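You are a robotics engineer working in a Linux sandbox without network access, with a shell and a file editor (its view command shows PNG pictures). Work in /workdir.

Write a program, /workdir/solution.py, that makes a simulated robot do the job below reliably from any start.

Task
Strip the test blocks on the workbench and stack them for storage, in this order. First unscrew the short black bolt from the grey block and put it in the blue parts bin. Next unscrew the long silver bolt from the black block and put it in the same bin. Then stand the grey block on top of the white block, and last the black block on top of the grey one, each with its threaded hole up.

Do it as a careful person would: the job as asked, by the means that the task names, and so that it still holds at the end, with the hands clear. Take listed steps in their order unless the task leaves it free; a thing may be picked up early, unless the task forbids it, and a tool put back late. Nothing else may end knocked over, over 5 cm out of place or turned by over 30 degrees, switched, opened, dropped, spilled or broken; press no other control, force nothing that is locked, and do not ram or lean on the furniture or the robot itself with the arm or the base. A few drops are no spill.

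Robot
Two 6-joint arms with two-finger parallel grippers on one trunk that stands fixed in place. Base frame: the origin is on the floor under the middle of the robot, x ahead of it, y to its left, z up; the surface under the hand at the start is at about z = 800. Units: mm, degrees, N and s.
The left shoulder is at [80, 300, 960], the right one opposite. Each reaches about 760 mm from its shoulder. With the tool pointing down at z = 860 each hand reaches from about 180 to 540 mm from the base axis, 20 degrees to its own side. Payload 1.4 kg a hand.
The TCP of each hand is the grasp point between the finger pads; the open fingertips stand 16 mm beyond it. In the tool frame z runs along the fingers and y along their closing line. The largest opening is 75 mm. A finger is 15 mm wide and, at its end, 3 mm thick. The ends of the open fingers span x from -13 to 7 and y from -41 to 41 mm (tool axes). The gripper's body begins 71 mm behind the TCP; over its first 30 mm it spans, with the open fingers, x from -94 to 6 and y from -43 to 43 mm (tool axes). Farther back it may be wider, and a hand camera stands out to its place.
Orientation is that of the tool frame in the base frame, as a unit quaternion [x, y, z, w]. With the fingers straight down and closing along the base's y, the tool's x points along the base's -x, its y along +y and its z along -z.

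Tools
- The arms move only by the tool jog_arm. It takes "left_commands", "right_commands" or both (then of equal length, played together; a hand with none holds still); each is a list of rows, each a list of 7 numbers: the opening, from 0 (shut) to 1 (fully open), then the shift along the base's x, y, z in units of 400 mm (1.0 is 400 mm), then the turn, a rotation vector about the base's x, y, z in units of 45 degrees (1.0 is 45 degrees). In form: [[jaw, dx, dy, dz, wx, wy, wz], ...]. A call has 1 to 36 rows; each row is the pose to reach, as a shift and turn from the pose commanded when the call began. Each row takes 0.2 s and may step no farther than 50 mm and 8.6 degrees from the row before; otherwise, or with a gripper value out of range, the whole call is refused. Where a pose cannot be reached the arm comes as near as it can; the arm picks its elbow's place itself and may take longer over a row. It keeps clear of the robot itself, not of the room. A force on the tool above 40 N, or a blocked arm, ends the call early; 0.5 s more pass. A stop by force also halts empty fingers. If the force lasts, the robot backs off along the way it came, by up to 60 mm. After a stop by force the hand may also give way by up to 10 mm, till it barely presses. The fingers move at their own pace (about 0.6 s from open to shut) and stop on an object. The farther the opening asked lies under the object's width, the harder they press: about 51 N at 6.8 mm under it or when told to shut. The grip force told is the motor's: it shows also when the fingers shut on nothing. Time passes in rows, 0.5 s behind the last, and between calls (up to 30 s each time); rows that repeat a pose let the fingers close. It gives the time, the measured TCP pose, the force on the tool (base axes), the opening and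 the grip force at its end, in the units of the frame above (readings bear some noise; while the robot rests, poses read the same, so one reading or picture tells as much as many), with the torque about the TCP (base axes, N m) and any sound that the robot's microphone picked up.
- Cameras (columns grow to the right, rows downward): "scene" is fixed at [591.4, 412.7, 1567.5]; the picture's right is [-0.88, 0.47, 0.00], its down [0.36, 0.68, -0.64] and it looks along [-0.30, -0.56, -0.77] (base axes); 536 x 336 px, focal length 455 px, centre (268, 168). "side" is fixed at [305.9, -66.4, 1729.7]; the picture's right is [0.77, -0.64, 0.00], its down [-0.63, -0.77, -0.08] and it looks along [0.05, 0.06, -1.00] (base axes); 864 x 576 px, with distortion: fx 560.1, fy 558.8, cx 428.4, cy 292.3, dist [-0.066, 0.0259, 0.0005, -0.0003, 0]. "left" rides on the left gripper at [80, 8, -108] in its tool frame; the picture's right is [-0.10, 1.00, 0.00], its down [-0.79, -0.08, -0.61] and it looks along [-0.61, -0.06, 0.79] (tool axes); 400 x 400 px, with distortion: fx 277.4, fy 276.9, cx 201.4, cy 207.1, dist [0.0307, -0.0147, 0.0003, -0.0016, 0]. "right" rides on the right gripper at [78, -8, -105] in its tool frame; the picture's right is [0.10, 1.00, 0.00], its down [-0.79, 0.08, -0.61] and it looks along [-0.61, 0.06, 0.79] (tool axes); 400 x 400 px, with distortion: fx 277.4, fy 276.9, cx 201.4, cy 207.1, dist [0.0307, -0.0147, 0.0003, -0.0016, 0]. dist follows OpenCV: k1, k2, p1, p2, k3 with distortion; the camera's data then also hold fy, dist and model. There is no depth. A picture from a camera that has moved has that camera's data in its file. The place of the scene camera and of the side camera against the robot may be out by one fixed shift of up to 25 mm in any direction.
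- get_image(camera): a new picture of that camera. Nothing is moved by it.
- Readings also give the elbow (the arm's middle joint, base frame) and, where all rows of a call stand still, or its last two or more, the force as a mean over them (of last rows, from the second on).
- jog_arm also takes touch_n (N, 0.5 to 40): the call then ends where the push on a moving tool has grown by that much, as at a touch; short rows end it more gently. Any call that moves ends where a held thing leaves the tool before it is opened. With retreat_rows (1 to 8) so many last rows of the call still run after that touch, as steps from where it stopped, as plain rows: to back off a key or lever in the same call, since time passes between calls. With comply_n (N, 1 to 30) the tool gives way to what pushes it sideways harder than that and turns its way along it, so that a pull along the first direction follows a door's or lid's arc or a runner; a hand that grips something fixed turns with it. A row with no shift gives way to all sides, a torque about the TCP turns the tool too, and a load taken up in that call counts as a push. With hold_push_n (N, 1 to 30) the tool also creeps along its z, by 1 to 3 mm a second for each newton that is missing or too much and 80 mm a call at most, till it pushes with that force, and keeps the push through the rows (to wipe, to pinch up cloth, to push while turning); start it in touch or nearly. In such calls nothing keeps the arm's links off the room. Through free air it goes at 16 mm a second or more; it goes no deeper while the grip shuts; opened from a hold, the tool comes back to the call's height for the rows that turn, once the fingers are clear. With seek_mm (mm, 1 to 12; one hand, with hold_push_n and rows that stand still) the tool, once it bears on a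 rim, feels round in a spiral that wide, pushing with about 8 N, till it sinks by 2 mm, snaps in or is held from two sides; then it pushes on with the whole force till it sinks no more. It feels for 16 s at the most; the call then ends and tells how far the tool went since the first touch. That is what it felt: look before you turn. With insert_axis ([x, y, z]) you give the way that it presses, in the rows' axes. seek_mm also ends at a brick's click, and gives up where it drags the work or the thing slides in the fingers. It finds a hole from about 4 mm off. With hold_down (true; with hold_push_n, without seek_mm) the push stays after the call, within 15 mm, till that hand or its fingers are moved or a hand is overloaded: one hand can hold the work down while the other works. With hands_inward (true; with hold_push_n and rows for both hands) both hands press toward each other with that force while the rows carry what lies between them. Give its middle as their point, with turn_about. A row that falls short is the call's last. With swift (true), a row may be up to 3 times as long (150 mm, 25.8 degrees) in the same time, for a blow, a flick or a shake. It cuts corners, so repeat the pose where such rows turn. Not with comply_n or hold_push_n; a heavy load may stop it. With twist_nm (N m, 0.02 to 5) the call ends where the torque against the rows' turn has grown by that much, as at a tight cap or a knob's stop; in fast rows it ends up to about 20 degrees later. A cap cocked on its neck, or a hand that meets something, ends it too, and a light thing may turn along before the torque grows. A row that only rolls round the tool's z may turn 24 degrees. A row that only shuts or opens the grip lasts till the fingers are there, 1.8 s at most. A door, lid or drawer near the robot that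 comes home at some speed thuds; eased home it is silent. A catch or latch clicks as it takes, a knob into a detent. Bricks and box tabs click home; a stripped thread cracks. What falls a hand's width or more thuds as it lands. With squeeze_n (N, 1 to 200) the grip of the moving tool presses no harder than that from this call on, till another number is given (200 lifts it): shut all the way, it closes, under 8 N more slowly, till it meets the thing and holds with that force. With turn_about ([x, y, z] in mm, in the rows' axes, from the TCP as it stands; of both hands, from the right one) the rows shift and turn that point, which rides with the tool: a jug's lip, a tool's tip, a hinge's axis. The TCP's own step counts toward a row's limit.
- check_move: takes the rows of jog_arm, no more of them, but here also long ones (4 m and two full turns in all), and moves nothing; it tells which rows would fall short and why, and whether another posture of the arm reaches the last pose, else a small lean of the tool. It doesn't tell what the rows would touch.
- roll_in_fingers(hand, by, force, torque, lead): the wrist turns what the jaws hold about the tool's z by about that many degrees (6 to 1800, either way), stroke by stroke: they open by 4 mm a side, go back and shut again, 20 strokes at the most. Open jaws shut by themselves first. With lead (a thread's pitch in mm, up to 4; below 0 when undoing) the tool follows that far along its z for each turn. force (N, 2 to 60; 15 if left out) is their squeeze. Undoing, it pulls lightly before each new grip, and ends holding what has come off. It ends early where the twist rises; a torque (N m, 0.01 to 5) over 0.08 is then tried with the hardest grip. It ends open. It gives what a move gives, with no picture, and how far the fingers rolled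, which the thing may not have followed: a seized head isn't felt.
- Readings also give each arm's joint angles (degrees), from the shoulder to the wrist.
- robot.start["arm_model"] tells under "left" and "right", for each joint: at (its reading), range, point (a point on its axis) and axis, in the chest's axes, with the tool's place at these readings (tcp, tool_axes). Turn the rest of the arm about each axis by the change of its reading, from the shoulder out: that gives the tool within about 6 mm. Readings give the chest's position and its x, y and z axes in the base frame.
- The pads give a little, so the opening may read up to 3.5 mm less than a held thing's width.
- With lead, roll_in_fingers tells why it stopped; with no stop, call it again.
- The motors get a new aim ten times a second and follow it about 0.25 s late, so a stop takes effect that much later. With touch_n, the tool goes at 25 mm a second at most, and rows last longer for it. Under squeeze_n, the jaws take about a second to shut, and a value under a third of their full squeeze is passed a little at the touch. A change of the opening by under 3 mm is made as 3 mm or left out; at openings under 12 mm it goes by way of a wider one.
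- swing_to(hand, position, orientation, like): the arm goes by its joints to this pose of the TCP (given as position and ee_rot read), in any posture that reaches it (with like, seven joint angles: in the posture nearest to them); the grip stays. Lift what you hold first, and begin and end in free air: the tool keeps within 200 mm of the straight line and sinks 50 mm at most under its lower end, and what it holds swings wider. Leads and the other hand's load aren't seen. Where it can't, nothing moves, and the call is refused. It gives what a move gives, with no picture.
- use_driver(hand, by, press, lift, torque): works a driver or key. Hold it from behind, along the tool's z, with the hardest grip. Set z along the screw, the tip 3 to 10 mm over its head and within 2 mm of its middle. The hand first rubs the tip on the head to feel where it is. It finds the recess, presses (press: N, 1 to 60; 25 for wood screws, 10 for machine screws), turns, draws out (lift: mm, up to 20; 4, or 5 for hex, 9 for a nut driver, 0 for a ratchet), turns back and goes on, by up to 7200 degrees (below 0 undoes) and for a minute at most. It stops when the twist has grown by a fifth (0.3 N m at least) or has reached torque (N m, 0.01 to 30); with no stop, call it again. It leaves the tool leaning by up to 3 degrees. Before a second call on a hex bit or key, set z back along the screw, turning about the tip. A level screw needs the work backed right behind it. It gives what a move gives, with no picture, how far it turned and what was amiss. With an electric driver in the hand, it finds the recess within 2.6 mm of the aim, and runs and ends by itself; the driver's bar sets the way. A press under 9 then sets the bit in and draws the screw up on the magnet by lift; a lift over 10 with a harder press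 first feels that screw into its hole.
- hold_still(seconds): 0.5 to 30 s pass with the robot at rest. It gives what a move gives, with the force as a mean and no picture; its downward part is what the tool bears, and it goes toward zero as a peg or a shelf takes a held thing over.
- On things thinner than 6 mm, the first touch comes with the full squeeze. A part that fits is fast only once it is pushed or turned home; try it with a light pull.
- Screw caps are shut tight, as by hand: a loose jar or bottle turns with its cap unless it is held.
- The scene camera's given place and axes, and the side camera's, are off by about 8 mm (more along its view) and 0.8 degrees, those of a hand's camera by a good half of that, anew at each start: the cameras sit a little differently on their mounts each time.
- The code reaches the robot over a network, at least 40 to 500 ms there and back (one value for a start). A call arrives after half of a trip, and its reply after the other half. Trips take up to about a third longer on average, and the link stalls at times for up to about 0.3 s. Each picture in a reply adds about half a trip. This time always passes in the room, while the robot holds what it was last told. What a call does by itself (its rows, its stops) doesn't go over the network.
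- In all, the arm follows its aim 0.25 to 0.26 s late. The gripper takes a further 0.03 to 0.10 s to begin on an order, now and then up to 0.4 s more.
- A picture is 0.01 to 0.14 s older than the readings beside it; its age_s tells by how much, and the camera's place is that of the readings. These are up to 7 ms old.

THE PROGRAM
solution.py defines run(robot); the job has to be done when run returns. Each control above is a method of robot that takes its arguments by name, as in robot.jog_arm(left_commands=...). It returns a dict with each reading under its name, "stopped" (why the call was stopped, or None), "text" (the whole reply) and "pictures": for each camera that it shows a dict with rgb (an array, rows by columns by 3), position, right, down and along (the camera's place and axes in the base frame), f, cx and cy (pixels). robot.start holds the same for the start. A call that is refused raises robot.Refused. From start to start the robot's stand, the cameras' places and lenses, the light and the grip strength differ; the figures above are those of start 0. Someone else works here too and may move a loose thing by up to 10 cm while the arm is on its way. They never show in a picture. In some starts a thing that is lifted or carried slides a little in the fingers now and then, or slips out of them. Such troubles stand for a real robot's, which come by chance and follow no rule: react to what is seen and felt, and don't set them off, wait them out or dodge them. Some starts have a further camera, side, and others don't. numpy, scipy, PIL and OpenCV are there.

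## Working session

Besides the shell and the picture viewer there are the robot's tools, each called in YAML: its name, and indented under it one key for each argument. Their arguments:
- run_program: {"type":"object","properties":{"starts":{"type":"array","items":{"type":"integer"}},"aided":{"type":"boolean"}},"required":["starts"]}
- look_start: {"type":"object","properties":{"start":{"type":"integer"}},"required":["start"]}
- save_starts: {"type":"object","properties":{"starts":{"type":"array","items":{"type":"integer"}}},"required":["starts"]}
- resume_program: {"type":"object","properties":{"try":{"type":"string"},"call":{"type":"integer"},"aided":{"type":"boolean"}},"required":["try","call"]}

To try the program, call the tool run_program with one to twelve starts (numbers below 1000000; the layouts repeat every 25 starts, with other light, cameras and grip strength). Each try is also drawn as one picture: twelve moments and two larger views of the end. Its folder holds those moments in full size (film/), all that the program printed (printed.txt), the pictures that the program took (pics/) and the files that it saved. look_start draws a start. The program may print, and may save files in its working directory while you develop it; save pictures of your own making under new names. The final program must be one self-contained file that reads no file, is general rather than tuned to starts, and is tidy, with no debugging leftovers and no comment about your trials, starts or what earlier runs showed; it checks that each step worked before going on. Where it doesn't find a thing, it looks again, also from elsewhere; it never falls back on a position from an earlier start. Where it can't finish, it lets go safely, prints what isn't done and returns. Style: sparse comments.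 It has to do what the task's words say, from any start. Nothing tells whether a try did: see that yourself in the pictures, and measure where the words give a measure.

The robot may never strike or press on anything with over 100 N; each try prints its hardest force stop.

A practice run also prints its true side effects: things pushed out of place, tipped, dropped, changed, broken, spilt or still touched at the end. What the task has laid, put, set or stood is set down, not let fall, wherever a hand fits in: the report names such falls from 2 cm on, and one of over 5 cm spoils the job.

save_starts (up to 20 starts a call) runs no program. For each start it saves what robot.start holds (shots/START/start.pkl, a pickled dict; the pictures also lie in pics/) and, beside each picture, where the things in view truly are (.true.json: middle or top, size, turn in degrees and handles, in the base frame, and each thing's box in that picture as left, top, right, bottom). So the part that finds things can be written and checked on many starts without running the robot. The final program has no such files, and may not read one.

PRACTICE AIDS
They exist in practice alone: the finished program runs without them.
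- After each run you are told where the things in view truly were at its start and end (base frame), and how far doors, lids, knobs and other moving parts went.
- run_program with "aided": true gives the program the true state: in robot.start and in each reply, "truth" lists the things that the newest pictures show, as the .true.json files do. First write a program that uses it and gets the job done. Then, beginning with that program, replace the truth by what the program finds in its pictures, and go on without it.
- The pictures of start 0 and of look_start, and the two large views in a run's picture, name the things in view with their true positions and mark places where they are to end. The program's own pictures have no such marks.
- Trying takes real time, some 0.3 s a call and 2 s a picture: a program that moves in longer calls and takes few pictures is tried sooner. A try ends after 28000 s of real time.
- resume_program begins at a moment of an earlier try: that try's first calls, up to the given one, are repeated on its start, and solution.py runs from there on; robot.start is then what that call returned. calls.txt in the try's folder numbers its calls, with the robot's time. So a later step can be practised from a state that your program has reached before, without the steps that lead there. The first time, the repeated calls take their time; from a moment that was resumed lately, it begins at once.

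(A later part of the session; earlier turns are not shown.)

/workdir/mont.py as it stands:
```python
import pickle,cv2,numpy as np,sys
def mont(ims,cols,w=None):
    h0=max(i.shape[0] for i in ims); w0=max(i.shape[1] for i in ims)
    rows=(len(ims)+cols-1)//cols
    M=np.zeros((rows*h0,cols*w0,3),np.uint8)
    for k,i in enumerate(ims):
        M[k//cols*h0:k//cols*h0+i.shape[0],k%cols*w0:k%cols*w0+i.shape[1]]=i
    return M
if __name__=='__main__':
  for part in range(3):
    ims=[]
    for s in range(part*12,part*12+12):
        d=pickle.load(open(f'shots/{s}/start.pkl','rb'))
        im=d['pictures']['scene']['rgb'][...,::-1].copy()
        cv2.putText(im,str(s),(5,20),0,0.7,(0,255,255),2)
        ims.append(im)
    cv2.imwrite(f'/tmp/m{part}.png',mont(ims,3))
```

View /tmp/a.png

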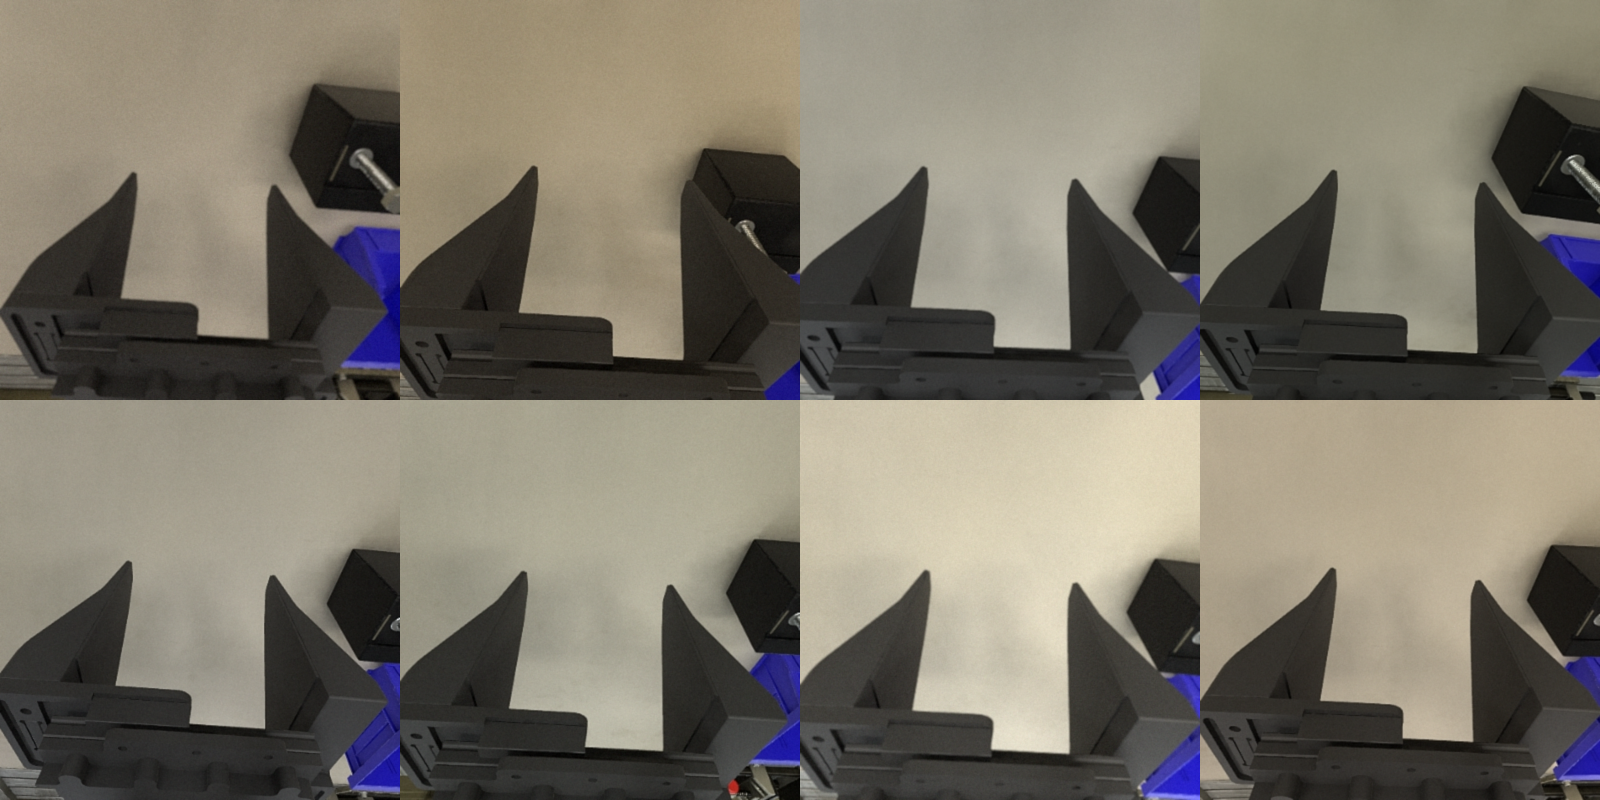

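```bash
cd /workdir; cat > solution.py <<'E'
import numpy as np, pickle, time, os
from scipy.spatial.transform import Rotation as Rot
DOWN=Rot.from_quat([0,1,0,0])
def run(robot):
    print(os.getcwd(), os.listdir('.'), [m for m in dir(robot) if not m.startswith('_')])
    print(robot.start.keys())
    print(robot.start['truth'])
    cmd={h:[np.array(robot.start[h+'_position'],float),Rot.from_quat(robot.start[h+'_ee_rot'])] for h in('left','right')}
    def move(h,p,R,jaw=1,step=30,**kw):
        p0,R0=cmd[h]; d=np.array(p)-p0; w=(R*R0.inv()).as_rotvec(degrees=True)
        n=int(max(1,np.ceil(np.linalg.norm(d)/step),np.ceil(np.linalg.norm(w)/7)))
        rows=[[jaw,*(d*k/n/400),*(w*k/n/45)] for k in range(1,n+1)]
        r=robot.jog_arm(**{h+'_commands':rows},**kw)
        cmd[h]=[np.array(p,float),R]
        print(h,'cmd',np.round(p,1),'got',r[h+'_position'],(Rot.from_quat(r[h+'_ee_rot'])*R.inv()).as_rotvec(degrees=True).round(1),r[h+'_force'],r['stopped'],list(r.get('pictures',{})),r['clock'])
        return r
    r=move('right',[396,-300,980],DOWN)
    print(r['text']); print(r.keys()); print(r.get('truth'))
    r=move('right',[372,-218,980],DOWN)
    r=robot.get_image(camera='right'); print(r['text']); print(r.keys())
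    r=move('right',[372,-218,940],DOWN)
    r=robot.get_image(camera='right')
    r=move('right',[372,-218,940],DOWN,jaw=0.3)
    r=robot.get_image(camera='right')
    r=move('right',[372,-218,960],DOWN,jaw=0)
    r=robot.get_image(camera='right')
    r=move('right',[372,-218,980],DOWN,jaw=1)
    r=move('right',[372,-18,980],DOWN)
    r=robot.get_image(camera='right')
    r=move('right',[372,-18,920],DOWN)
    r=robot.get_image(camera='right')
    r=robot.get_image(camera='side')
    r=robot.get_image(camera='scene')
    r=robot.check_move(right_commands=[[1,0.4,-0.2,0,0,0,0]]); print(r['text']); print(r.keys())
E
```

```text
(no output)
```

run_program:
  starts: [0]
  aided: true

```text
start 0: the program ran to its end; ended at 11 s after 17 calls; force stops 0; side effects: none; picture: runs/003_start0/film.png
truly, at the start (base frame, mm): test block middle [380.0, 0.0, 834.0], turned -90.0 degrees; short bolt middle [372.0, -18.0, 870.0], turned -90.0 degrees; parts bin middle [539.0, -100.0, 838.0], turned -90.0 degrees; test block middle [380.0, -200.0, 834.0], turned -90.0 degrees; long bolt middle [372.0, -218.0, 880.0], turned -90.0 degrees; test block middle [500.0, 120.0, 834.0], turned -90.0 degrees; dowel pin middle [522.0, -679.0, 831.0], turned -90.0 degrees; dowel pin middle [522.0, -707.0, 831.0], turned -90.0 degrees
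truly, at the end (base frame, mm): test block middle [380.0, 0.0, 834.0], turned -90.0 degrees; short bolt middle [372.0, -18.0, 870.0], turned -90.0 degrees; parts bin middle [539.0, -100.0, 838.0], turned -90.0 degrees; test block middle [380.0, -200.0, 834.0], turned -90.0 degrees; long bolt middle [372.0, -218.0, 880.0], turned -90.0 degrees; test block middle [500.0, 120.0, 834.0], turned -90.0 degrees
t_grip_force', 'left_joint angles', 'left_elbow', 'right_position', 'right_ee_rot', 'right_force', 'right_wrist_torque', 'right_opening', 'right_grip_force', 'right_joint angles', 'right_elbow', "right joints allow a turn about the tool's z of", 'chest position', 'chest axes', 'truth', 'pictures'])
[{'name': 'test block', 'centre': [380.0, 0.0, 834.0], 'size': [62.0, 56.0, 67.0], 'yaw': -90.0, 'tilt': 0, 'foot_top_z': [800.0, 867.0]}, {'name': 'short bolt', 'centre': [372.0, -18.0, 870.0], 'size': [11.0, 13.0, 30.0], 'yaw': -90.0, 'tilt': 0, 'foot_top_z': [855.0, 885.0]}, {'name': 'parts bin', 'centre': [539.0, -100.0, 838.0], 'size': [105.0, 139.0, 76.0], 'yaw': -90.0, 'tilt': 0, 'foot_top_z': [800.0, 876.0]}, {'name': 'test block', 'centre': [380.0, -200.0, 834.0], 'size': [62.0, 56.0, 67.0], 'yaw': -90.0, 'tilt': 0, 'foot_top_z': [800.0, 867.0]}, {'name': 'long bolt', 'centre': [372.0, -218.0, 880.0], 'size': [11.0, 13.0, 49.0], 'yaw': -90.0, 'tilt': 0, 'foot_top_z': [855.0, 904.0]}, {'name': 'test block', 'centre': [500.0, 120.0, 834.0], 'size': [62.0, 56.0, 67.0], 'yaw': -90.0, 'tilt': 0, 'foot_top_z': [800.0, 867.0]}, {'name': 'dowel pin', 'centre': [522.0, -679.0, 831.0], 'size': [10.0, 10.0, 50.0], 'yaw': -90.0, 'tilt': 0, 'foot_top_z': [806.0, 856.0]}, {'name': 'dowel pin', 'centre': [522.0, -707.0, 831.0], 'size': [10.0, 10.0, 50.0], 'yaw': -90.0, 'tilt': 0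, 'foot_top_z': [806.0, 856.0]}]
right cmd [ 372 -218  980] got [372.3, -218.6, 978.7] [0.1 0.7 0.1] [1.4, 0.0, 0.2] None [] 2.6
taken
dict_keys(['stopped', 'text', 'taken', 'truth', 'pictures'])
right cmd [ 372 -218  940] got [372.9, -218.0, 941.2] [0.2 0.1 0.1] [3.5, 0.2, 1.8] None [] 3.7
right cmd [ 372 -218  940] got [371.7, -218.1, 938.8] [0.2 0.3 0.1] [3.0, 0.7, 1.3] None [] 4.9
right cmd [ 372 -218  960] got [370.5, -218.3, 954.8] [0.  0.8 0.1] [-0.9, 0.4, -1.5] None [] 6.4
right cmd [ 372 -218  980] got [370.6, -218.6, 975.3] [0.  0.8 0.1] [-5.2, -2.4, -3.9] None [] 7.3
right cmd [372 -18 980] got [370.2, -56.5, 981.6] [ 0.7 -0.3  0.3] [-0.4, -0.4, -0.1] None [] 9.1
right cmd [372 -18 920] got [370.7, -54.8, 918.1] [0.5 0.  0.3] [-0.1, -1.7, 0.0] None [] 10.3
right hand would fall short: row 1 (row 1: joint 4 at its end (1 is at the shoulder); short by 77.0 mm and 0.0 degrees; no clear posture reaches the last pose from here; it does with the tool turned by [11.0, -11.0, 0.0] degrees about the base axes)
dict_keys(['stopped', 'text', 'right hand would fall short', 'truth', 'pictures'])
```

```bash
cd /workdir; ls runs runs/003_start0 runs/003_start0/*/ | tr '\n' ' '; echo; cut -c1-600 runs/003_start0/printed.txt | head -32; cat runs/003_start0/calls.txt | cut -c1-200; python3 - <<'E'
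import cv2,glob
from mont import mont
f=sorted(glob.glob('runs/003_start0/pics/*right.png'))
print(f)
cv2.imwrite('/tmp/a.png',mont([cv2.imread(x) for x in f[-6:]],3))
E
```

```text
runs: 003_start0  runs/003_start0: calls.txt film film.png pics printed.txt solution.py  runs/003_start0/film/: 00_0s.png 01_0s.png 02_6s.png 03_6s.png 04_6s.png 05_6s.png 06_11s.png 07_11s.png 08_11s.png 09_11s.png 10_11s.png 11_11s.png  runs/003_start0/pics/: 000_left.json 000_left.png 000_right.json 000_right.png 000_scene.json 000_scene.png 000_side.json 000_side.png 003_right.json 003_right.png 005_right.json 005_right.png 007_right.json 007_right.png 010_right.json 010_right.png 013_right.json 013_right.png 015_right.json 015_right.png 016_side.json 016_side.png 017_scene.json 017_scene.png 
/workdir/runs/003_start0 ['.link', 'solution.py', 'printed.txt', 'pics'] ['Refused', 'start']
dict_keys(['stopped', 'text', 'clock', 'left_position', 'left_ee_rot', 'left_force', 'left_wrist_torque', 'left_opening', 'left_grip_force', 'left_joint angles', 'left_elbow', 'right_position', 'right_ee_rot', 'right_force', 'right_wrist_torque', 'right_opening', 'right_grip_force', 'right_joint angles', 'right_elbow', 'chest position', 'chest axes', 'truth', 'pictures', 'arm_model'])
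[{'name': 'test block', 'centre': [380.0, 0.0, 834.0], 'size': [62.0, 56.0, 67.0], 'yaw': -90.0, 'tilt': 0, 'foot_top_z': [800.0, 867.0]}, {'name': 'short bolt', 'centre': [372.0, -18.0, 870.0], 'size': [11.0, 13.0, 30.0], 'yaw': -90.0, 'tilt': 0, 'foot_top_z': [855.0, 885.0]}, {'name': 'parts bin', 'centre': [539.0, -100.0, 838.0], 'size': [105.0, 139.0, 76.0], 'yaw': -90.0, 'tilt': 0, 'foot_top_z': [800.0, 876.0]}, {'name': 'test block', 'centre': [380.0, -200.0, 834.0], 'size': [62.0, 56.0, 67.0], 'yaw': -90.0, 'tilt': 0, 'foot_top_z': [800.0, 867.0]}, {'name': 'long bolt', 'centre': [372.0
right cmd [ 396 -300  980] got [395.1, -300.8, 974.1] [0.1 1.1 0. ] [-3.1, -1.0, -3.7] None [] 1.4
clock: 1.4
left_position: [397.8, 303.1, 885.7]
left_ee_rot: [-0.001, 1.0, 0.003, 0.002]
left_force: [-1.2, -1.4, -1.0]
left_wrist_torque: [-0.01, 0.02, 0.01]
left_opening: 75.0
left_grip_force: 0.2
left_joint angles: [-0.4, 26.7, 0.0, 93.2, 59.9, 90.3, -0.3]
left_elbow: [198.1, 301.0, 1196.1]
right_position: [395.1, -300.8, 974.1]
right_ee_rot: [0.0, 1.0, 0.001, -0.01]
right_force: [-3.1, -1.0, -3.7]
right_wrist_torque: [0.01, -0.06, 0.05]
right_opening: 75.0
right_grip_force: 0.1
right_joint angles: [-0.2, 25.0, 0.0, 75.5, 80.6, 89.9, -0.1]
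right_elbow: [192.1, -299.9, 1199.0]
right joints allow a turn about the tool's z of: [120.0, -120.0]
chest position: [-0.3, 0.0, 960.1]
chest axes: [[1.0, 0.0, 0.0], [0.0, 1.0, 0.0], [0.0, 0.0, 1.0]]
dict_keys(['stopped', 'text', 'clock', 'left_position', 'left_ee_rot', 'left_force', 'left_wrist_torque', 'left_opening', 'left_grip_force', 'left_joint angles', 'left_elbow', 'right_position', 'right_ee_rot', 'right_force', 'right_wrist_torque', 'right_opening', 'right_grip_force', 'right_joint angles', 'right_elbow', "right joints allow a turn about the tool's z of", 'chest position', 'chest axes', 'truth', 'pictures'])
[{'name': 'test block', 'centre': [380.0, 0.0, 834.0], 'size': [62.0, 56.0, 67.0], 'yaw': -90.0, 'tilt': 0, 'foot_top_z': [800.0, 867.0]}, {'name': 'short bolt', 'centre': [372.0, -18.0, 870.0], 'size': [11.0, 13.0, 30.0], 'yaw': -90.0, 'tilt': 0, 'foot_top_z': [855.0, 885.0]}, {'name': 'parts bin', 'centre': [539.0, -100.0, 838.0], 'size': [105.0, 139.0, 76.0], 'yaw': -90.0, 'tilt': 0, 'foot_top_z': [800.0, 876.0]}, {'name': 'test block', 'centre': [380.0, -200.0, 834.0], 'size': [62.0, 56.0, 67.0], 'yaw': -90.0, 'tilt': 0, 'foot_top_z': [800.0, 867.0]}, {'name': 'long bolt', 'centre': [372.0
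right cmd [ 372 -218  980] got [372.3, -218.6, 978.7] [0.1 0.7 0.1] [1.4, 0.0, 0.2] None [] 2.6
taken
dict_keys(['stopped', 'text', 'taken', 'truth', 'pictures'])
right cmd [ 372 -218  940] got [372.9, -218.0, 941.2] [0.2 0.1 0.1] [3.5, 0.2, 1.8] None [] 3.7
right cmd [ 372 -218  940] got [371.7, -218.1, 938.8] [0.2 0.3 0.1] [3.0, 0.7, 1.3] None [] 4.9
right cmd [ 372 -218  960] got [370.5, -218.3, 954.8] [0.  0.8 0.1] [-0.9, 0.4, -1.5] None [] 6.4
1 1.4 s jog_arm
2 2.6 s jog_arm
3 2.7 s get_image
4 3.7 s jog_arm
5 3.8 s get_image
6 4.9 s jog_arm
7 5.0 s get_image
8 6.4 s jog_arm
9 6.5 s get_image
10 7.3 s jog_arm
11 9.1 s jog_arm
12 9.2 s get_image
13 10.3 s jog_arm
14 10.3 s get_image
15 10.5 s get_image
16 10.7 s get_image
17 10.8 s check_move
['runs/003_start0/pics/000_right.png', 'runs/003_start0/pics/003_right.png', 'runs/003_start0/pics/005_right.png', 'runs/003_start0/pics/007_right.png', 'runs/003_start0/pics/010_right.png', 'runs/003_start0/pics/013_right.png', 'runs/003_start0/pics/015_right.png']
```

View /tmp/a.png

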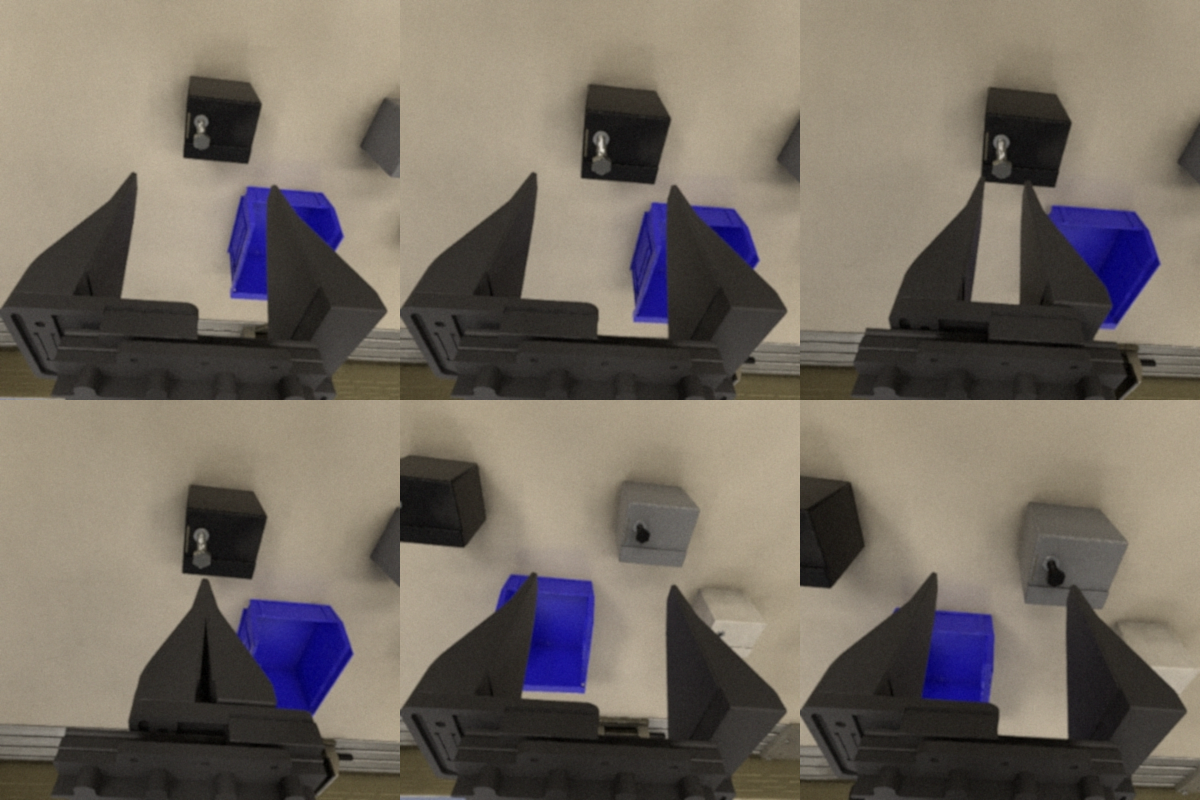

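```bash
cd /workdir; python3 - <<'E'
import cv2,glob,numpy as np
from mont import mont
def cr(f,x,y,w=130,g=1):
    im=cv2.imread(f)[y:y+w,x:x+w]
    im=(255*(im/255.)**g).astype('uint8')
    return cv2.resize(im,(520,520),interpolation=cv2.INTER_CUBIC)
ims=[cr('runs/003_start0/pics/005_right.png',160,70,g=0.5),cr('runs/003_start0/pics/015_right.png',210,90),cr('shots/3/pics/000_right.png',270,85,g=0.5)]
cv2.imwrite('/tmp/a.png',mont(ims,3))
E
```

```text
(no output)
```

View /tmp/a.png

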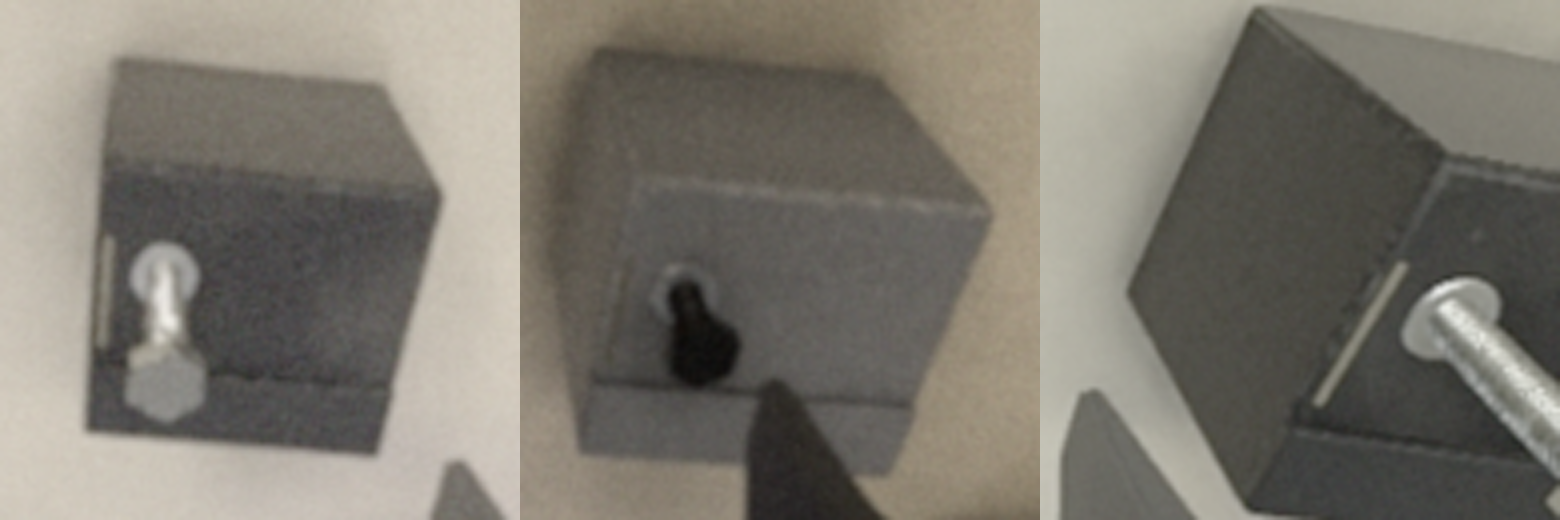

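```bash
cd /workdir; python3 - <<'E'
import cv2,glob,numpy as np,pickle
from mont import mont
from scipy.spatial.transform import Rotation as Rot
def cr(f,x,y,w=40,g=0.6):
    im=cv2.imread(f)[y:y+w,x:x+w]
    im=(255*(im/255.)**g).astype('uint8')
    return cv2.resize(im,(320,320),interpolation=cv2.INTER_CUBIC)
ims=[cr('shots/17/pics/000_right.png',105,160),cr('shots/17/pics/000_right.png',257,172),cr('shots/0/pics/000_left.png',110,177),cr('shots/0/pics/000_left.png',272,165),cr('runs/003_start0/pics/010_right.png',185,170)]
cv2.imwrite('/tmp/a.png',mont(ims,5))
for h in('left','right'):
  P=[];W=[]
  for s in range(40):
    d=pickle.load(open(f'shots/{s}/start.pkl','rb'))
    R=Rot.from_quat(d[h+'_ee_rot']).as_matrix(); p=d['pictures'][h]
    P.append(R.T@(p['position']-d[h+'_position'])); W.append(np.r_[R.T@p['along'],R.T@p['right']])
  print(h,np.mean(P,0).round(2),np.std(P,0).round(2),np.mean(W,0).round(3),np.std(W,0).round(4))
print(p['f'],p['cx'],p['cy'],p['dist'])
E
```

```text
left [  79.87    7.84 -107.84] [0.55 0.66 0.16] [-0.609 -0.06   0.791 -0.098  0.995 -0.   ] [0.0009 0.0011 0.0007 0.001  0.0001 0.0013]
right [  79.65   -7.85 -107.15] [0.52 0.27 0.6 ] [-0.609  0.06   0.791  0.098  0.995 -0.   ] [0.0009 0.001  0.0007 0.0012 0.0001 0.001 ]
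277.4 201.4 207.1 [ 0.0307 -0.0147  0.0003 -0.0016  0.    ]
```

View /tmp/a.png

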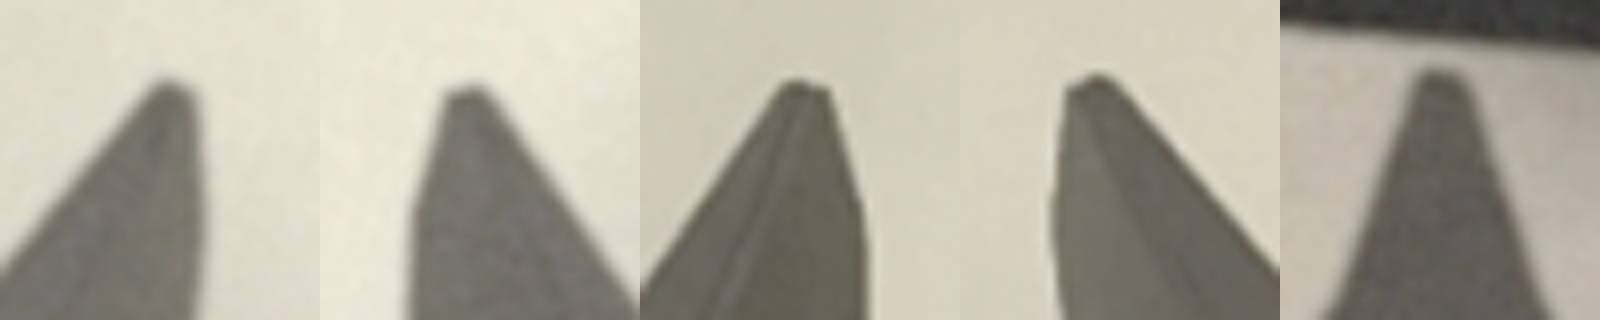

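```bash
mkdir -p /workdir/dev; cd /workdir/dev; cat > t_tip.py <<'E'
import cv2,numpy as np,pickle
from scipy.spatial.transform import Rotation as Rot
def K(p): return np.array([[p['f'],0,p['cx']],[0,p.get('fy',p['f']),p['cy']],[0,0,1.]])
def tip(gray,uv,r=22,up=4):
    u0,v0=int(uv[0])-r,int(uv[1])-r
    win=gray[v0:v0+2*r+12,u0:u0+2*r]
    big=cv2.resize(win,None,fx=up,fy=up,interpolation=cv2.INTER_CUBIC)
    lo,hi=np.percentile(big,3),np.median(big[:6*up])
    m=(big<(lo+hi)/2).astype(np.uint8)
    n,lab,st,_=cv2.connectedComponentsWithStats(m)
    k=1+np.argmax(st[1:,4]); m=lab==k
    top=st[k,1]
    ys,xs=np.nonzero(m[top+up:top+4*up])
    w=m[top+3*up].sum()/up
    return np.array([u0+(xs.mean()+.5)/up-.5,v0+top/up-.5]),w
for h in('left','right'):
  out=[]
  for s in range(40):
    d=pickle.load(open(f'../shots/{s}/start.pkl','rb'))
    R=Rot.from_quat(d[h+'_ee_rot']).as_matrix(); p=d['pictures'][h]
    C=R.T@np.c_[p['right'],p['down'],p['along']]; c=R.T@(p['position']-d[h+'_position'])
    g=p['rgb'].astype('f4').mean(2)
    pts=np.array([[3,-39,16],[3,39,16.]])
    uv=cv2.projectPoints((pts-c)@C,np.zeros(3),np.zeros(3),K(p),p['dist'])[0][:,0]
    t=[tip(g,u) for u in uv]
    if max(x[1] for x in t)>10: continue
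    t2=np.array([x[0] for x in t])
    n=cv2.undistortPoints(t2[:,None],K(p),p['dist'])[:,0]; ray=np.c_[n,[1,1]]@C.T
    q=ray/ray[:,2:]*(16-c[2])+c
    out.append(np.r_[q[0,:2],q[1,:2],q[1,1]-q[0,1],q[1,0]-q[0,0],t[0][1],t[1][1],t2.ravel()])
  out=np.array(out); print(h,len(out),'\n',out.mean(0).round(2),'\n',out.std(0).round(2))
E
python3 t_tip.py
python3 - <<'E'
import pickle,numpy as np
for s in (0,1,11,16):
  d=pickle.load(open(f'/workdir/shots/{s}/start.pkl','rb'))
  for h in ('left','right'):
    m=d['arm_model'][h]; P=np.array(m['point']);A=np.array(m['axis']); T=np.array(m['tool_axes'])
    W=P[6]+A[6]*((P[5]-P[6])@A[6])
    print(h,np.linalg.norm(P[3]-P[1]).round(1),np.linalg.norm(P[4]-P[3]).round(1),np.linalg.norm(W-P[4]).round(1),(T@(W-m['tcp'])).round(1),(T@(P[4]-m['tcp'])).round(1), (np.array(m['tcp'])+d['chest position']-d[h+'_position']).round(1))
E
```

```text
left 40 
 [ 5.4600e+00 -3.8660e+01  5.4200e+00  3.9860e+01  7.8520e+01 -4.0000e-02
  8.0600e+00  8.0400e+00  1.2705e+02  1.8111e+02  2.7833e+02  1.6842e+02] 
 [3.15 3.65 3.21 3.59 2.66 0.43 0.35 0.44 6.63 4.94 7.19 5.22]
right 34 
 [  7.02 -39.04   8.98  39.46  78.51   1.96   8.04   7.88 125.29 166.18
 279.34 175.85] 
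 [2.75 2.8  4.94 3.15 3.5  4.22 0.43 0.95 5.59 4.65 7.89 7.89]
left 264.0 252.3 74.0 [-4.400e+01  1.000e-01 -1.663e+02] [ -44.1    0.4 -240.2] [-0.3  0.1  0.1]
right 264.0 252.2 73.9 [-4.400e+01  1.000e-01 -1.663e+02] [ -43.9    0.5 -240.3] [-0.2  0.   0.2]
left 264.0 252.2 74.0 [ -44.    -0.  -166.3] [ -44.1    0.5 -240.3] [-0.2 -0.2 -0. ]
right 264.0 252.2 74.0 [ -44.     0.  -166.3] [ -44.    -0.4 -240.2] [-0.1  0.2 -0.2]
left 264.0 252.2 74.0 [-4.400e+01  1.000e-01 -1.663e+02] [-4.400e+01 -1.000e-01 -2.403e+02] [0.2 0.  0.1]
right 264.0 252.2 74.0 [ -44.    -0.  -166.3] [ -44.    -0.4 -240.3] [ 0.3 -0.1  0.1]
left 264.0 252.3 74.0 [-4.390e+01 -1.000e-01 -1.663e+02] [ -44.    -0.4 -240.3] [0.2 0.  0.1]
right 264.0 252.3 74.1 [ -44.    -0.  -166.3] [ -44.    -0.6 -240.3] [0.3 0.  0. ]
```

```bash
cd /workdir/dev; cat > p_geom.py <<'E'
import cv2
import numpy as np
from scipy import ndimage
from scipy.optimize import least_squares
from scipy.spatial.transform import Rotation

TABLE = 800.0
BLOCK = np.array([56.0, 62.0, 67.0])
HOLE = np.array([-8.0, -18.0])
BIN = np.array([139.0, 105.0, 76.0])
FULL = 75.0
FINGERTIPS = np.array([[6.0, -39.25, 16.0], [6.0, 39.25, 16.0]])
UP = np.array([0.0, 0.0, 1.0])
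DOWN = np.diag([-1.0, 1.0, -1.0])


def rot(v):
    return Rotation.from_rotvec(np.asarray(v, float), degrees=True).as_matrix()


def rotvec(R):
    return Rotation.from_matrix(R).as_rotvec(degrees=True)


def pose(R=np.eye(3), p=(0, 0, 0)):
    T = np.eye(4)
    T[:3, :3], T[:3, 3] = R, p
    return T


def inv(T):
    return pose(T[:3, :3].T, -T[:3, :3].T @ T[:3, 3])


def apply(T, points):
    return np.asarray(points, float) @ T[:3, :3].T + T[:3, 3]


def shifted(T, d):
    return pose(T[:3, :3], T[:3, 3] + d)


def standing(x, y, yaw, z=TABLE):
    return pose(rot([0, 0, yaw]), [x, y, z])


def yaw_of(T):
    return np.degrees(np.arctan2(T[1, 0], T[0, 0]))


def wrap(a, period=360.0):
    return (a + period / 2) % period - period / 2


def norm(v):
    return float(np.linalg.norm(v))


def angle(a, b):
    return np.degrees(np.arccos(np.clip(a @ b / norm(a) / norm(b), -1, 1)))


class Chain:
    """Kinematics of one arm: base yaw, three pitch joints, wrist yaw and roll."""

    def __init__(self, model, chest):
        use = [i for i, a in enumerate(model["axis"]) if norm(a) > 0.5]
        self.use = use
        self.at = np.array(model["at"])[use]
        self.limits = np.array(model["range"])[use]
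        self.points = np.array(model["point"])[use] + chest
        self.axes = np.array([np.array(model["axis"][i]) / norm(model["axis"][i]) for i in use])
        axes = Rotation.from_matrix(np.array(model["tool_axes"]).T).as_matrix()
        self.home = pose(axes, np.array(model["tcp"]) + chest)
        P, A = self.points, self.axes
        self.wrist = P[5] + A[5] * ((P[4] - P[5]) @ A[5])
        self.wrist_in_tool = apply(inv(self.home), self.wrist)
        self.out = np.cross(A[1], UP)
        self.links = [np.array([d @ self.out, d[2]]) for d in (P[2] - P[1], P[3] - P[2], self.wrist - P[3])]

    def frames(self, q):
        T, out = np.eye(4), []
        for p, a, d in zip(self.points, self.axes, np.asarray(q) - self.at):
            R = cv2.Rodrigues(a * np.radians(d))[0]
            T = T @ pose(R, p - R @ p)
            out.append(T)
        return out

    def forward(self, q):
        return self.frames(q)[-1] @ self.home

    def inverse(self, T):
        """Joint angles for the tool pose T with the elbow up, or None if out of reach."""
        P, A = self.points, self.axes
        w = apply(T, self.wrist_in_tool) - P[0]
        turn = np.degrees(np.arctan2(w[1], w[0]) - np.arctan2(self.out[1], self.out[0]))
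        back = cv2.Rodrigues(UP * np.radians(-turn))[0]
        w, z = back @ w + P[0] - P[1], back @ T[:3, 2]
        z0 = self.home[:3, 2]
        heading = lambda v: np.arctan2(v[0], v[1])
        pitch = heading((z @ self.out, z[2])) - heading((z0 @ self.out, z0[2]))
        pitch = wrap(pitch, 2 * np.pi)
        l1, l2, l3 = (norm(v) for v in self.links)
        h1, h2, h3 = (heading(v) for v in self.links)
        goal = np.array([w @ self.out - l3 * np.sin(h3 + pitch), w[2] - l3 * np.cos(h3 + pitch)])
        d = norm(goal)
        if not abs(l1 - l2) + 1 < d < l1 + l2 - 0.5:
            return None
        upper = heading(goal) - np.arccos((l1 * l1 + d * d - l2 * l2) / (2 * l1 * d)) - h1
        fore = heading(goal) + np.arccos((l2 * l2 + d * d - l1 * l1) / (2 * l2 * d)) - h2
        side = np.sign(np.cross(A[4], z0) @ A[1]) * (np.arcsin(np.clip(z @ A[1], -1, 1)) - np.arcsin(z0 @ A[1]))
        q = self.at + np.r_[turn * A[0, 2], np.degrees([upper, fore - upper, pitch - fore, side]), 0]
        x = self.forward(q)[:3, 0]
        q[5] += np.degrees(np.arctan2(np.cross(x, T[:3, 0]) @ T[:3, 2], x @ T[:3, 0])) * np.sign(A[5] @ z0)
        return q

    def margin(self, q):
        """Degrees to the nearest joint limit; the stretched elbow counts as one."""
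        if q is None:
            return -90.0
        bend = np.degrees(np.arctan2(*self.links[1]) - np.arctan2(*self.links[0])) + q[2] - self.at[2]
        return float(min((q - self.limits[:, 0]).min(), (self.limits[:, 1] - q).min(), bend - 10))


class View:
    """One picture with its camera; T takes camera axes to the base frame."""

    def __init__(self, pic):
        self.rgb = pic["rgb"].astype(np.float32)
        self.h, self.w = self.rgb.shape[:2]
        self.K = np.array([[pic["f"], 0, pic["cx"]], [0, pic.get("fy", pic["f"]), pic["cy"]], [0, 0, 1.0]])
        self.dist = np.asarray(pic.get("dist", np.zeros(5)), float)
        axes = Rotation.from_matrix(np.c_[pic["right"], pic["down"], pic["along"]]).as_matrix()
        self.T = pose(axes, pic["position"])
        self.free = np.ones((self.h, self.w), np.uint8)
        self.tool = None

    def project(self, points):
        c = apply(inv(self.T), points)
        z = np.maximum(c[..., 2], 5.0)
        x, y = np.clip(c[..., 0] / z, -1.6, 1.6), np.clip(c[..., 1] / z, -1.6, 1.6)
        k1, k2, p1, p2, k3 = self.dist
        r2 = x * x + y * y
        s = 1 + r2 * (k1 + r2 * (k2 + r2 * k3))
        u = x * s + 2 * p1 * x * y + p2 * (r2 + 2 * x * x)
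        v = y * s + p1 * (r2 + 2 * y * y) + 2 * p2 * x * y
        return np.stack([u * self.K[0, 0] + self.K[0, 2], v * self.K[1, 1] + self.K[1, 2]], -1)

    def rays(self, uv):
        n = cv2.undistortPoints(np.asarray(uv, float).reshape(-1, 1, 2), self.K, self.dist)[:, 0]
        return np.c_[n, np.ones(len(n))] @ self.T[:3, :3].T

    def on_level(self, uv, z):
        d = self.rays(uv)
        return self.T[:3, 3] + d * ((z - self.T[2, 3]) / np.minimum(d[:, 2], -1e-3))[:, None]

    def sample(self, image, uv, mode=cv2.INTER_LINEAR):
        flat = np.asarray(uv, np.float32).reshape(-1, 2)
        pad = np.concatenate([flat, np.zeros((-len(flat) % 512, 2), np.float32)]).reshape(-1, 512, 2)
        out = cv2.remap(image, pad, None, mode, borderMode=cv2.BORDER_CONSTANT)
        return out.reshape(-1, *image.shape[2:])[:len(flat)].reshape(*uv.shape[:-1], *image.shape[2:])

    def outline(self, points, grow=0):
        mask = np.zeros((self.h, self.w), np.uint8)
        hull = cv2.convexHull(np.round(self.project(points) * 16).astype(np.int32))
        cv2.fillConvexPoly(mask, hull, 1, shift=4)
        return resized(mask, grow)

    def hide(self, points, grow=3):
        self.free &= 1 - self.outline(points, grow)


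def resized(mask, by):
    if by == 0:
        return mask
    kernel = cv2.getStructuringElement(cv2.MORPH_ELLIPSE, (2 * abs(by) + 1,) * 2)
    return (cv2.dilate if by > 0 else cv2.erode)(mask, kernel)


def find_fingertip(gray, uv, r=26, up=4):
    u0, v0 = int(uv[0]) - r, int(uv[1]) - r
    big = cv2.resize(gray[v0:v0 + 2 * r + 12, u0:u0 + 2 * r], None, fx=up, fy=up, interpolation=cv2.INTER_CUBIC)
    dark, light = np.percentile(big, [3, 70])
    _, labels, stats, _ = cv2.connectedComponentsWithStats((big < (dark + light) / 2).astype(np.uint8))
    if len(stats) < 2 or dark > 0.7 * light:
        return None
    k = 1 + np.argmax(stats[1:, 4])
    top = stats[k, 1]
    end = labels[top + up:top + 4 * up] == k
    if top == 0 or len(end) < 3 * up or not 5 < end[2 * up].sum() / up < 10.5:
        return None
    return np.array([u0 + (np.nonzero(end)[1].mean() + 0.5) / up - 0.5, v0 + top / up - 0.5])


def calibrate_mount(view, gray, mount):
    """The camera's pose in the tool frame, corrected by where it sees the open fingertips."""
    view.T = mount
    seen = [find_fingertip(gray, uv) for uv in view.project(FINGERTIPS)]
    if any(uv is None for uv in seen):
        return None
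    moved = lambda x: pose(rot(x[3:]) @ mount[:3, :3], mount[:3, 3] + x[:3])

    def misfit(x):
        view.T = moved(x)
        return np.r_[(view.project(FINGERTIPS) - seen).ravel() / 0.3, x[:3] / 3.0, x[3:] / 0.3]

    fit = least_squares(misfit, np.zeros(6))
    return moved(fit.x) if fit.cost < 20 else None
E
cat > util.py <<'E'
import json,cv2,numpy as np,pickle,sys
sys.path.insert(0,'/workdir')
from mont import mont
def loadpic(f):
    p=json.load(open(f[:-4]+'.json')); p['rgb']=cv2.imread(f)[...,::-1].copy(); return p
def start(s): return pickle.load(open(f'/workdir/shots/{s}/start.pkl','rb'))
np.set_printoptions(suppress=True,linewidth=170,precision=2)
E
cat > t1.py <<'E'
from p_geom import *
from util import *
import time
d=start(0)
for h in('left','right'):
    ch=Chain(d['arm_model'][h],d['chest position']); e=[]
    t=time.time()
    for i in range(300):
        q=ch.at+np.random.uniform(-1,1,6)*[60,40,40,25,60,110]
        q2=ch.inverse(ch.forward(q)); e.append(np.abs(q2-q).max())
    print(h,np.percentile(e,[50,95,100]),(time.time()-t)/300)
print(ch.forward([-0.2, 25.0, 75.5, 80.6, 89.9, -0.1])[:3,3],ch.inverse(pose(DOWN,[370.2,-56.5,981.6])),ch.inverse(pose(DOWN,[370.7,-54.8,918.1])))
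def tool(d,h): return pose(Rotation.from_quat(d[h+'_ee_rot']).as_matrix(),d[h+'_position'])
for h in('left','right'):
  o=[]
  for s in range(40):
    d=start(s); v=View(d['pictures'][h]); m0=inv(tool(d,h))@v.T
    m=calibrate_mount(v,v.rgb.mean(2),m0)
    if m is None: print(h,s,'fail'); continue
    o.append(np.r_[m[:3,3]-m0[:3,3],rotvec(m[:3,:3]@m0[:3,:3].T)])
  print(h,np.mean(o,0),np.std(o,0))
d=start(0); v=View(d['pictures']['right']); m0=inv(tool(d,'right'))@v.T; m=calibrate_mount(v,v.rgb.mean(2),m0); v.T=m
def tri(a,b,dy):
    f=least_squares(lambda x:np.r_[v.project(x)-a,v.project(x+[0,dy,0])-b],[0,40,-40.]); return f.x,f.fun
print(tri((387,312),(312,306),-26.25),tri((2,305),(92,313),26.25),tri((268,340),(219,336),-26.25),tri((122,297),(171,301),26.25),tri((345,250),(286,246),-26.25),tri((35,250),(108,257),26.25),tri((198,305),(282,313),26.25),sep='\n')
E
python3 t1.py
```

```text
left [0.01 0.01 0.02] 0.0002622334162394206
right [0.01 0.01 0.01] 0.00024130900700887044
[ 394.52 -300.95  974.27] [34.49 38.36 52.85 88.78 90.   34.49] [34.64 37.16 69.34 73.49 90.   34.64]
left [ 0.56 -0.55 -0.12  0.03  0.01 -0.01] [3.21 3.15 4.04 0.13 0.06 0.18]
right 1 fail
right 4 fail
right 7 fail
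right 10 fail
right 12 fail
right 14 fail
right 16 fail
right 26 fail
right 29 fail
right 32 fail
right 35 fail
right 37 fail
right 39 fail
right [ 0.13  0.35 -1.62  0.01 -0.02 -0.05] [3.95 2.08 4.88 0.1  0.06 0.18]
(array([  6.58,  62.15, -60.83]), array([ 0.03, -0.44, -0.03,  0.44]))
(array([  5.67, -61.44, -66.63]), array([-0.09,  1.73,  0.09, -1.77]))
(array([-55.32,  40.17, -40.64]), array([ 0.04, -0.6 , -0.03,  0.6 ]))
(array([-47.27, -39.07, -26.29]), array([-0.03,  0.59,  0.04, -0.6 ]))
(array([  3.82,  61.63, -29.86]), array([-0.02,  0.29,  0.02, -0.29]))
(array([  4.82, -62.95, -43.41]), array([-0.07,  1.1 ,  0.07, -1.13]))
(array([ 10.81,  -3.09, -66.23]), array([-0.08,  1.35,  0.09, -1.37]))
```

```bash
cd /workdir/dev; cat > p_hand.py <<'E'
from p_geom import *


class Hand:
    def __init__(self, rig, name):
        self.rig, self.name = rig, name
        self.sign = 1 if name == "left" else -1
        self.chain = Chain(rig.state["arm_model"][name], np.array(rig.state["chest position"]))
        self.jaw = self.opening
        self.nominal = inv(self.pose) @ View(rig.state["pictures"][name]).T
        self.mount = self.nominal

    def read(self, key):
        return self.rig.state[f"{self.name}_{key}"]

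    @property
    def pose(self):
        return pose(Rotation.from_quat(self.read("ee_rot")).as_matrix(), self.read("position"))

    @property
    def joints(self):
        return np.array(self.read("joint angles"))[self.chain.use]

    @property
    def opening(self):
        return float(self.read("opening"))

    def margin(self, T):
        return self.chain.margin(self.chain.inverse(T))

    def play(self, origin, path, **options):
        """Send the poses of path as rows relative to origin; returns why it stopped, if it did."""
        for i in range(0, len(path), 36):
            part = path[i:i + 36]
            rows = [[float(np.clip(self.jaw / FULL, 0, 1)), *((T[:3, 3] - origin[:3, 3]) / 400).tolist(),
                     *(rotvec(T[:3, :3] @ origin[:3, :3].T) / 45).tolist()] for T in part]
            reply = self.rig.call("jog_arm", **{self.name + "_commands": rows}, **options)
            if reply["stopped"]:
                return reply["stopped"]
            origin = part[-1]
        return None

    def follow(self, curve, step, turn, **options):
        """Run along curve(s), s from 0 to 1, easing in and out."""
        origin = curve(0.0)
        for n in range(1, 400):
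            s = np.arange(1, n + 1) / n
            path = [curve(t) for t in 0.5 * s + 0.25 * (1 - np.cos(np.pi * s))]
            worst = max(max(norm(b[:3, 3] - a[:3, 3]) / step, norm(rotvec(b[:3, :3] @ a[:3, :3].T)) / turn)
                        for a, b in zip([origin] + path, path))
            if worst <= 1:
                return self.play(origin, path, **options)

    def line(self, T, step=25.0, turn=7.0, **options):
        A = self.pose
        d, w = T[:3, 3] - A[:3, 3], rotvec(T[:3, :3] @ A[:3, :3].T)
        return self.follow(lambda s: pose(rot(w * s) @ A[:3, :3], A[:3, 3] + d * s), step, turn, **options)

    def sweep(self, T, step=40.0, turn=8.0):
        a, b = self.joints, self.chain.inverse(T)
        return self.follow(lambda s: self.chain.forward(a + (b - a) * s), step, turn)

    def settle(self, T, tol=1.0, tries=4):
        for _ in range(tries):
            A = self.pose
            if norm(T[:3, 3] - A[:3, 3]) < tol and norm(rotvec(T[:3, :3] @ A[:3, :3].T)) < 1.0:
                break
            self.line(T)

    def grip(self, width, **options):
        self.jaw = width
        return self.play(np.eye(4), [np.eye(4)] * 2, **options)

    def look(self):
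        view = View(self.rig.call("get_image", camera=self.name)["pictures"][self.name])
        view.tool = view.T @ inv(self.nominal)
        view.T = view.tool @ self.mount
        for part in gripper_parts(self.opening):
            view.hide(apply(view.tool, part))
        return view


def box_points(lo, hi):
    return np.array([[x, y, z] for x in (lo[0], hi[0]) for y in (lo[1], hi[1]) for z in (lo[2], hi[2])], float)


def gripper_parts(opening):
    """Convex pieces of the gripper in the tool frame: two fingers and the body."""
    finger = np.array([[7, 0, 16], [7, 4, 16], [-6, 0, 16], [-6, 4, 16], [7, 14, -18], [7, 25, -38], [7, 26, -70],
                       [7, 0, -70], [-50, 0, -28], [-50, 25, -38], [-60, 0, -70], [-60, 26, -70]], float)
    finger[:, 1] += opening / 2
    return [finger, finger * [1, -1, 1], box_points([-94, -64, -100], [12, 64, -64])]


class Rig:
    def __init__(self, robot):
        self.robot, self.state = robot, dict(robot.start)
        self.hands = [Hand(self, "left"), Hand(self, "right")]

    def call(self, tool, **arguments):
        reply = getattr(self.robot, tool)(**arguments)
        self.state.update({k: v for k, v in reply.items() if k != "pictures"})
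        return reply
E
cat > t2.py <<'E'
from p_hand import *
from util import *
d=start(0)
ch={h:Chain(d['arm_model'][h],d['chest position']) for h in('left','right')}
c=ch['right']
def tp(p,yaw,tilt): return pose(rot([0,0,yaw])@rot([0,-tilt,0])@DOWN,p)
print('unscrew reach, right arm: margins for tool yaw rel. to radial')
for b in [(372,-18),(422,-18),(422,32),(372,-218),(422,-218),(422,-168)]:
  for h in('left','right'):
    c=ch[h]; base=c.points[0][:2]; az=np.degrees(np.arctan2(*(np.array(b)-base)[::-1]))
    if norm(np.array(b)-base)>520: continue
    for z in ((885,900,925) if b[1]>-100 else (905,920,945)):
        print(b,h,round(norm(np.array(b)-base)),z,[round(c.margin(c.inverse(tp([*b,z],az+y,0)))) for y in (0,30,60,75,90,105)])
c=ch['right']
for p,t in [((250,-200,1100),15),((300,-200,1100),25),((300,-200,1050),10),((300,-150,1100),20),((250,-200,1150),25)]:
    print(p,t,c.inverse(tp(p,25,t)))
E
python3 t2.py
```

```text
unscrew reach, right arm: margins for tool yaw rel. to radial
(372, -18) left 446 885 [8, 10, 14, 16, 19, 19]
(372, -18) left 446 900 [4, 6, 11, 13, 16, 18]
(372, -18) left 446 925 [-5, -1, 5, 7, 10, 12]
(372, -18) right 421 885 [15, 16, 19, 21, 23, 19]
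(372, -18) right 421 900 [12, 13, 16, 18, 20, 19]
(372, -18) right 421 925 [6, 7, 11, 13, 14, 16]
(422, -18) left 482 885 [-90, -90, 0, 6, 10, 13]
(422, -18) left 482 900 [-90, -90, -90, 1, 6, 10]
(422, -18) left 482 925 [-90, -90, -90, -90, -1, 3]
(422, -18) right 459 885 [2, 5, 10, 13, 16, 18]
(422, -18) right 459 900 [-6, 0, 7, 10, 13, 15]
(422, -18) right 459 925 [-90, -90, 0, 4, 7, 10]
(422, 32) left 451 885 [6, 8, 13, 15, 18, 19]
(422, 32) left 451 900 [2, 4, 9, 12, 15, 17]
(422, 32) left 451 925 [-90, -4, 3, 6, 9, 11]
(422, 32) right 491 885 [-90, -90, -90, 1, 7, 11]
(422, 32) right 491 900 [-90, -90, -90, -90, 2, 7]
(422, 32) right 491 925 [-90, -90, -90, -90, -90, 0]
(372, -218) right 323 905 [25, 26, 27, 27, 28, 21]
(372, -218) right 323 920 [22, 22, 24, 24, 25, 21]
(372, -218) right 323 945 [17, 17, 18, 19, 19, 20]
(422, -218) right 371 905 [20, 20, 22, 23, 25, 20]
(422, -218) right 371 920 [17, 17, 19, 20, 21, 20]
(422, -218) right 371 945 [11, 12, 14, 15, 16, 17]
(422, -168) right 386 905 [18, 18, 21, 22, 23, 19]
(422, -168) right 386 920 [14, 15, 17, 19, 20, 19]
(422, -168) right 386 945 [9, 10, 12, 13, 14, 16]
(250, -200, 1100) 15 [27.74 -9.78 84.29 90.5  90.71  2.65]
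(300, -200, 1100) 25 [22.29 -9.88 86.2  78.69 88.86 -2.45]
(300, -200, 1050) 10 [22.73 -0.1  87.7  82.4  89.61 -2.23]
(300, -150, 1100) 20 [32.38 -0.19 76.35 83.98 92.52  6.95]
(250, -200, 1150) 25 [ 28.18 -11.98  73.96  93.04  91.35   2.89]
```

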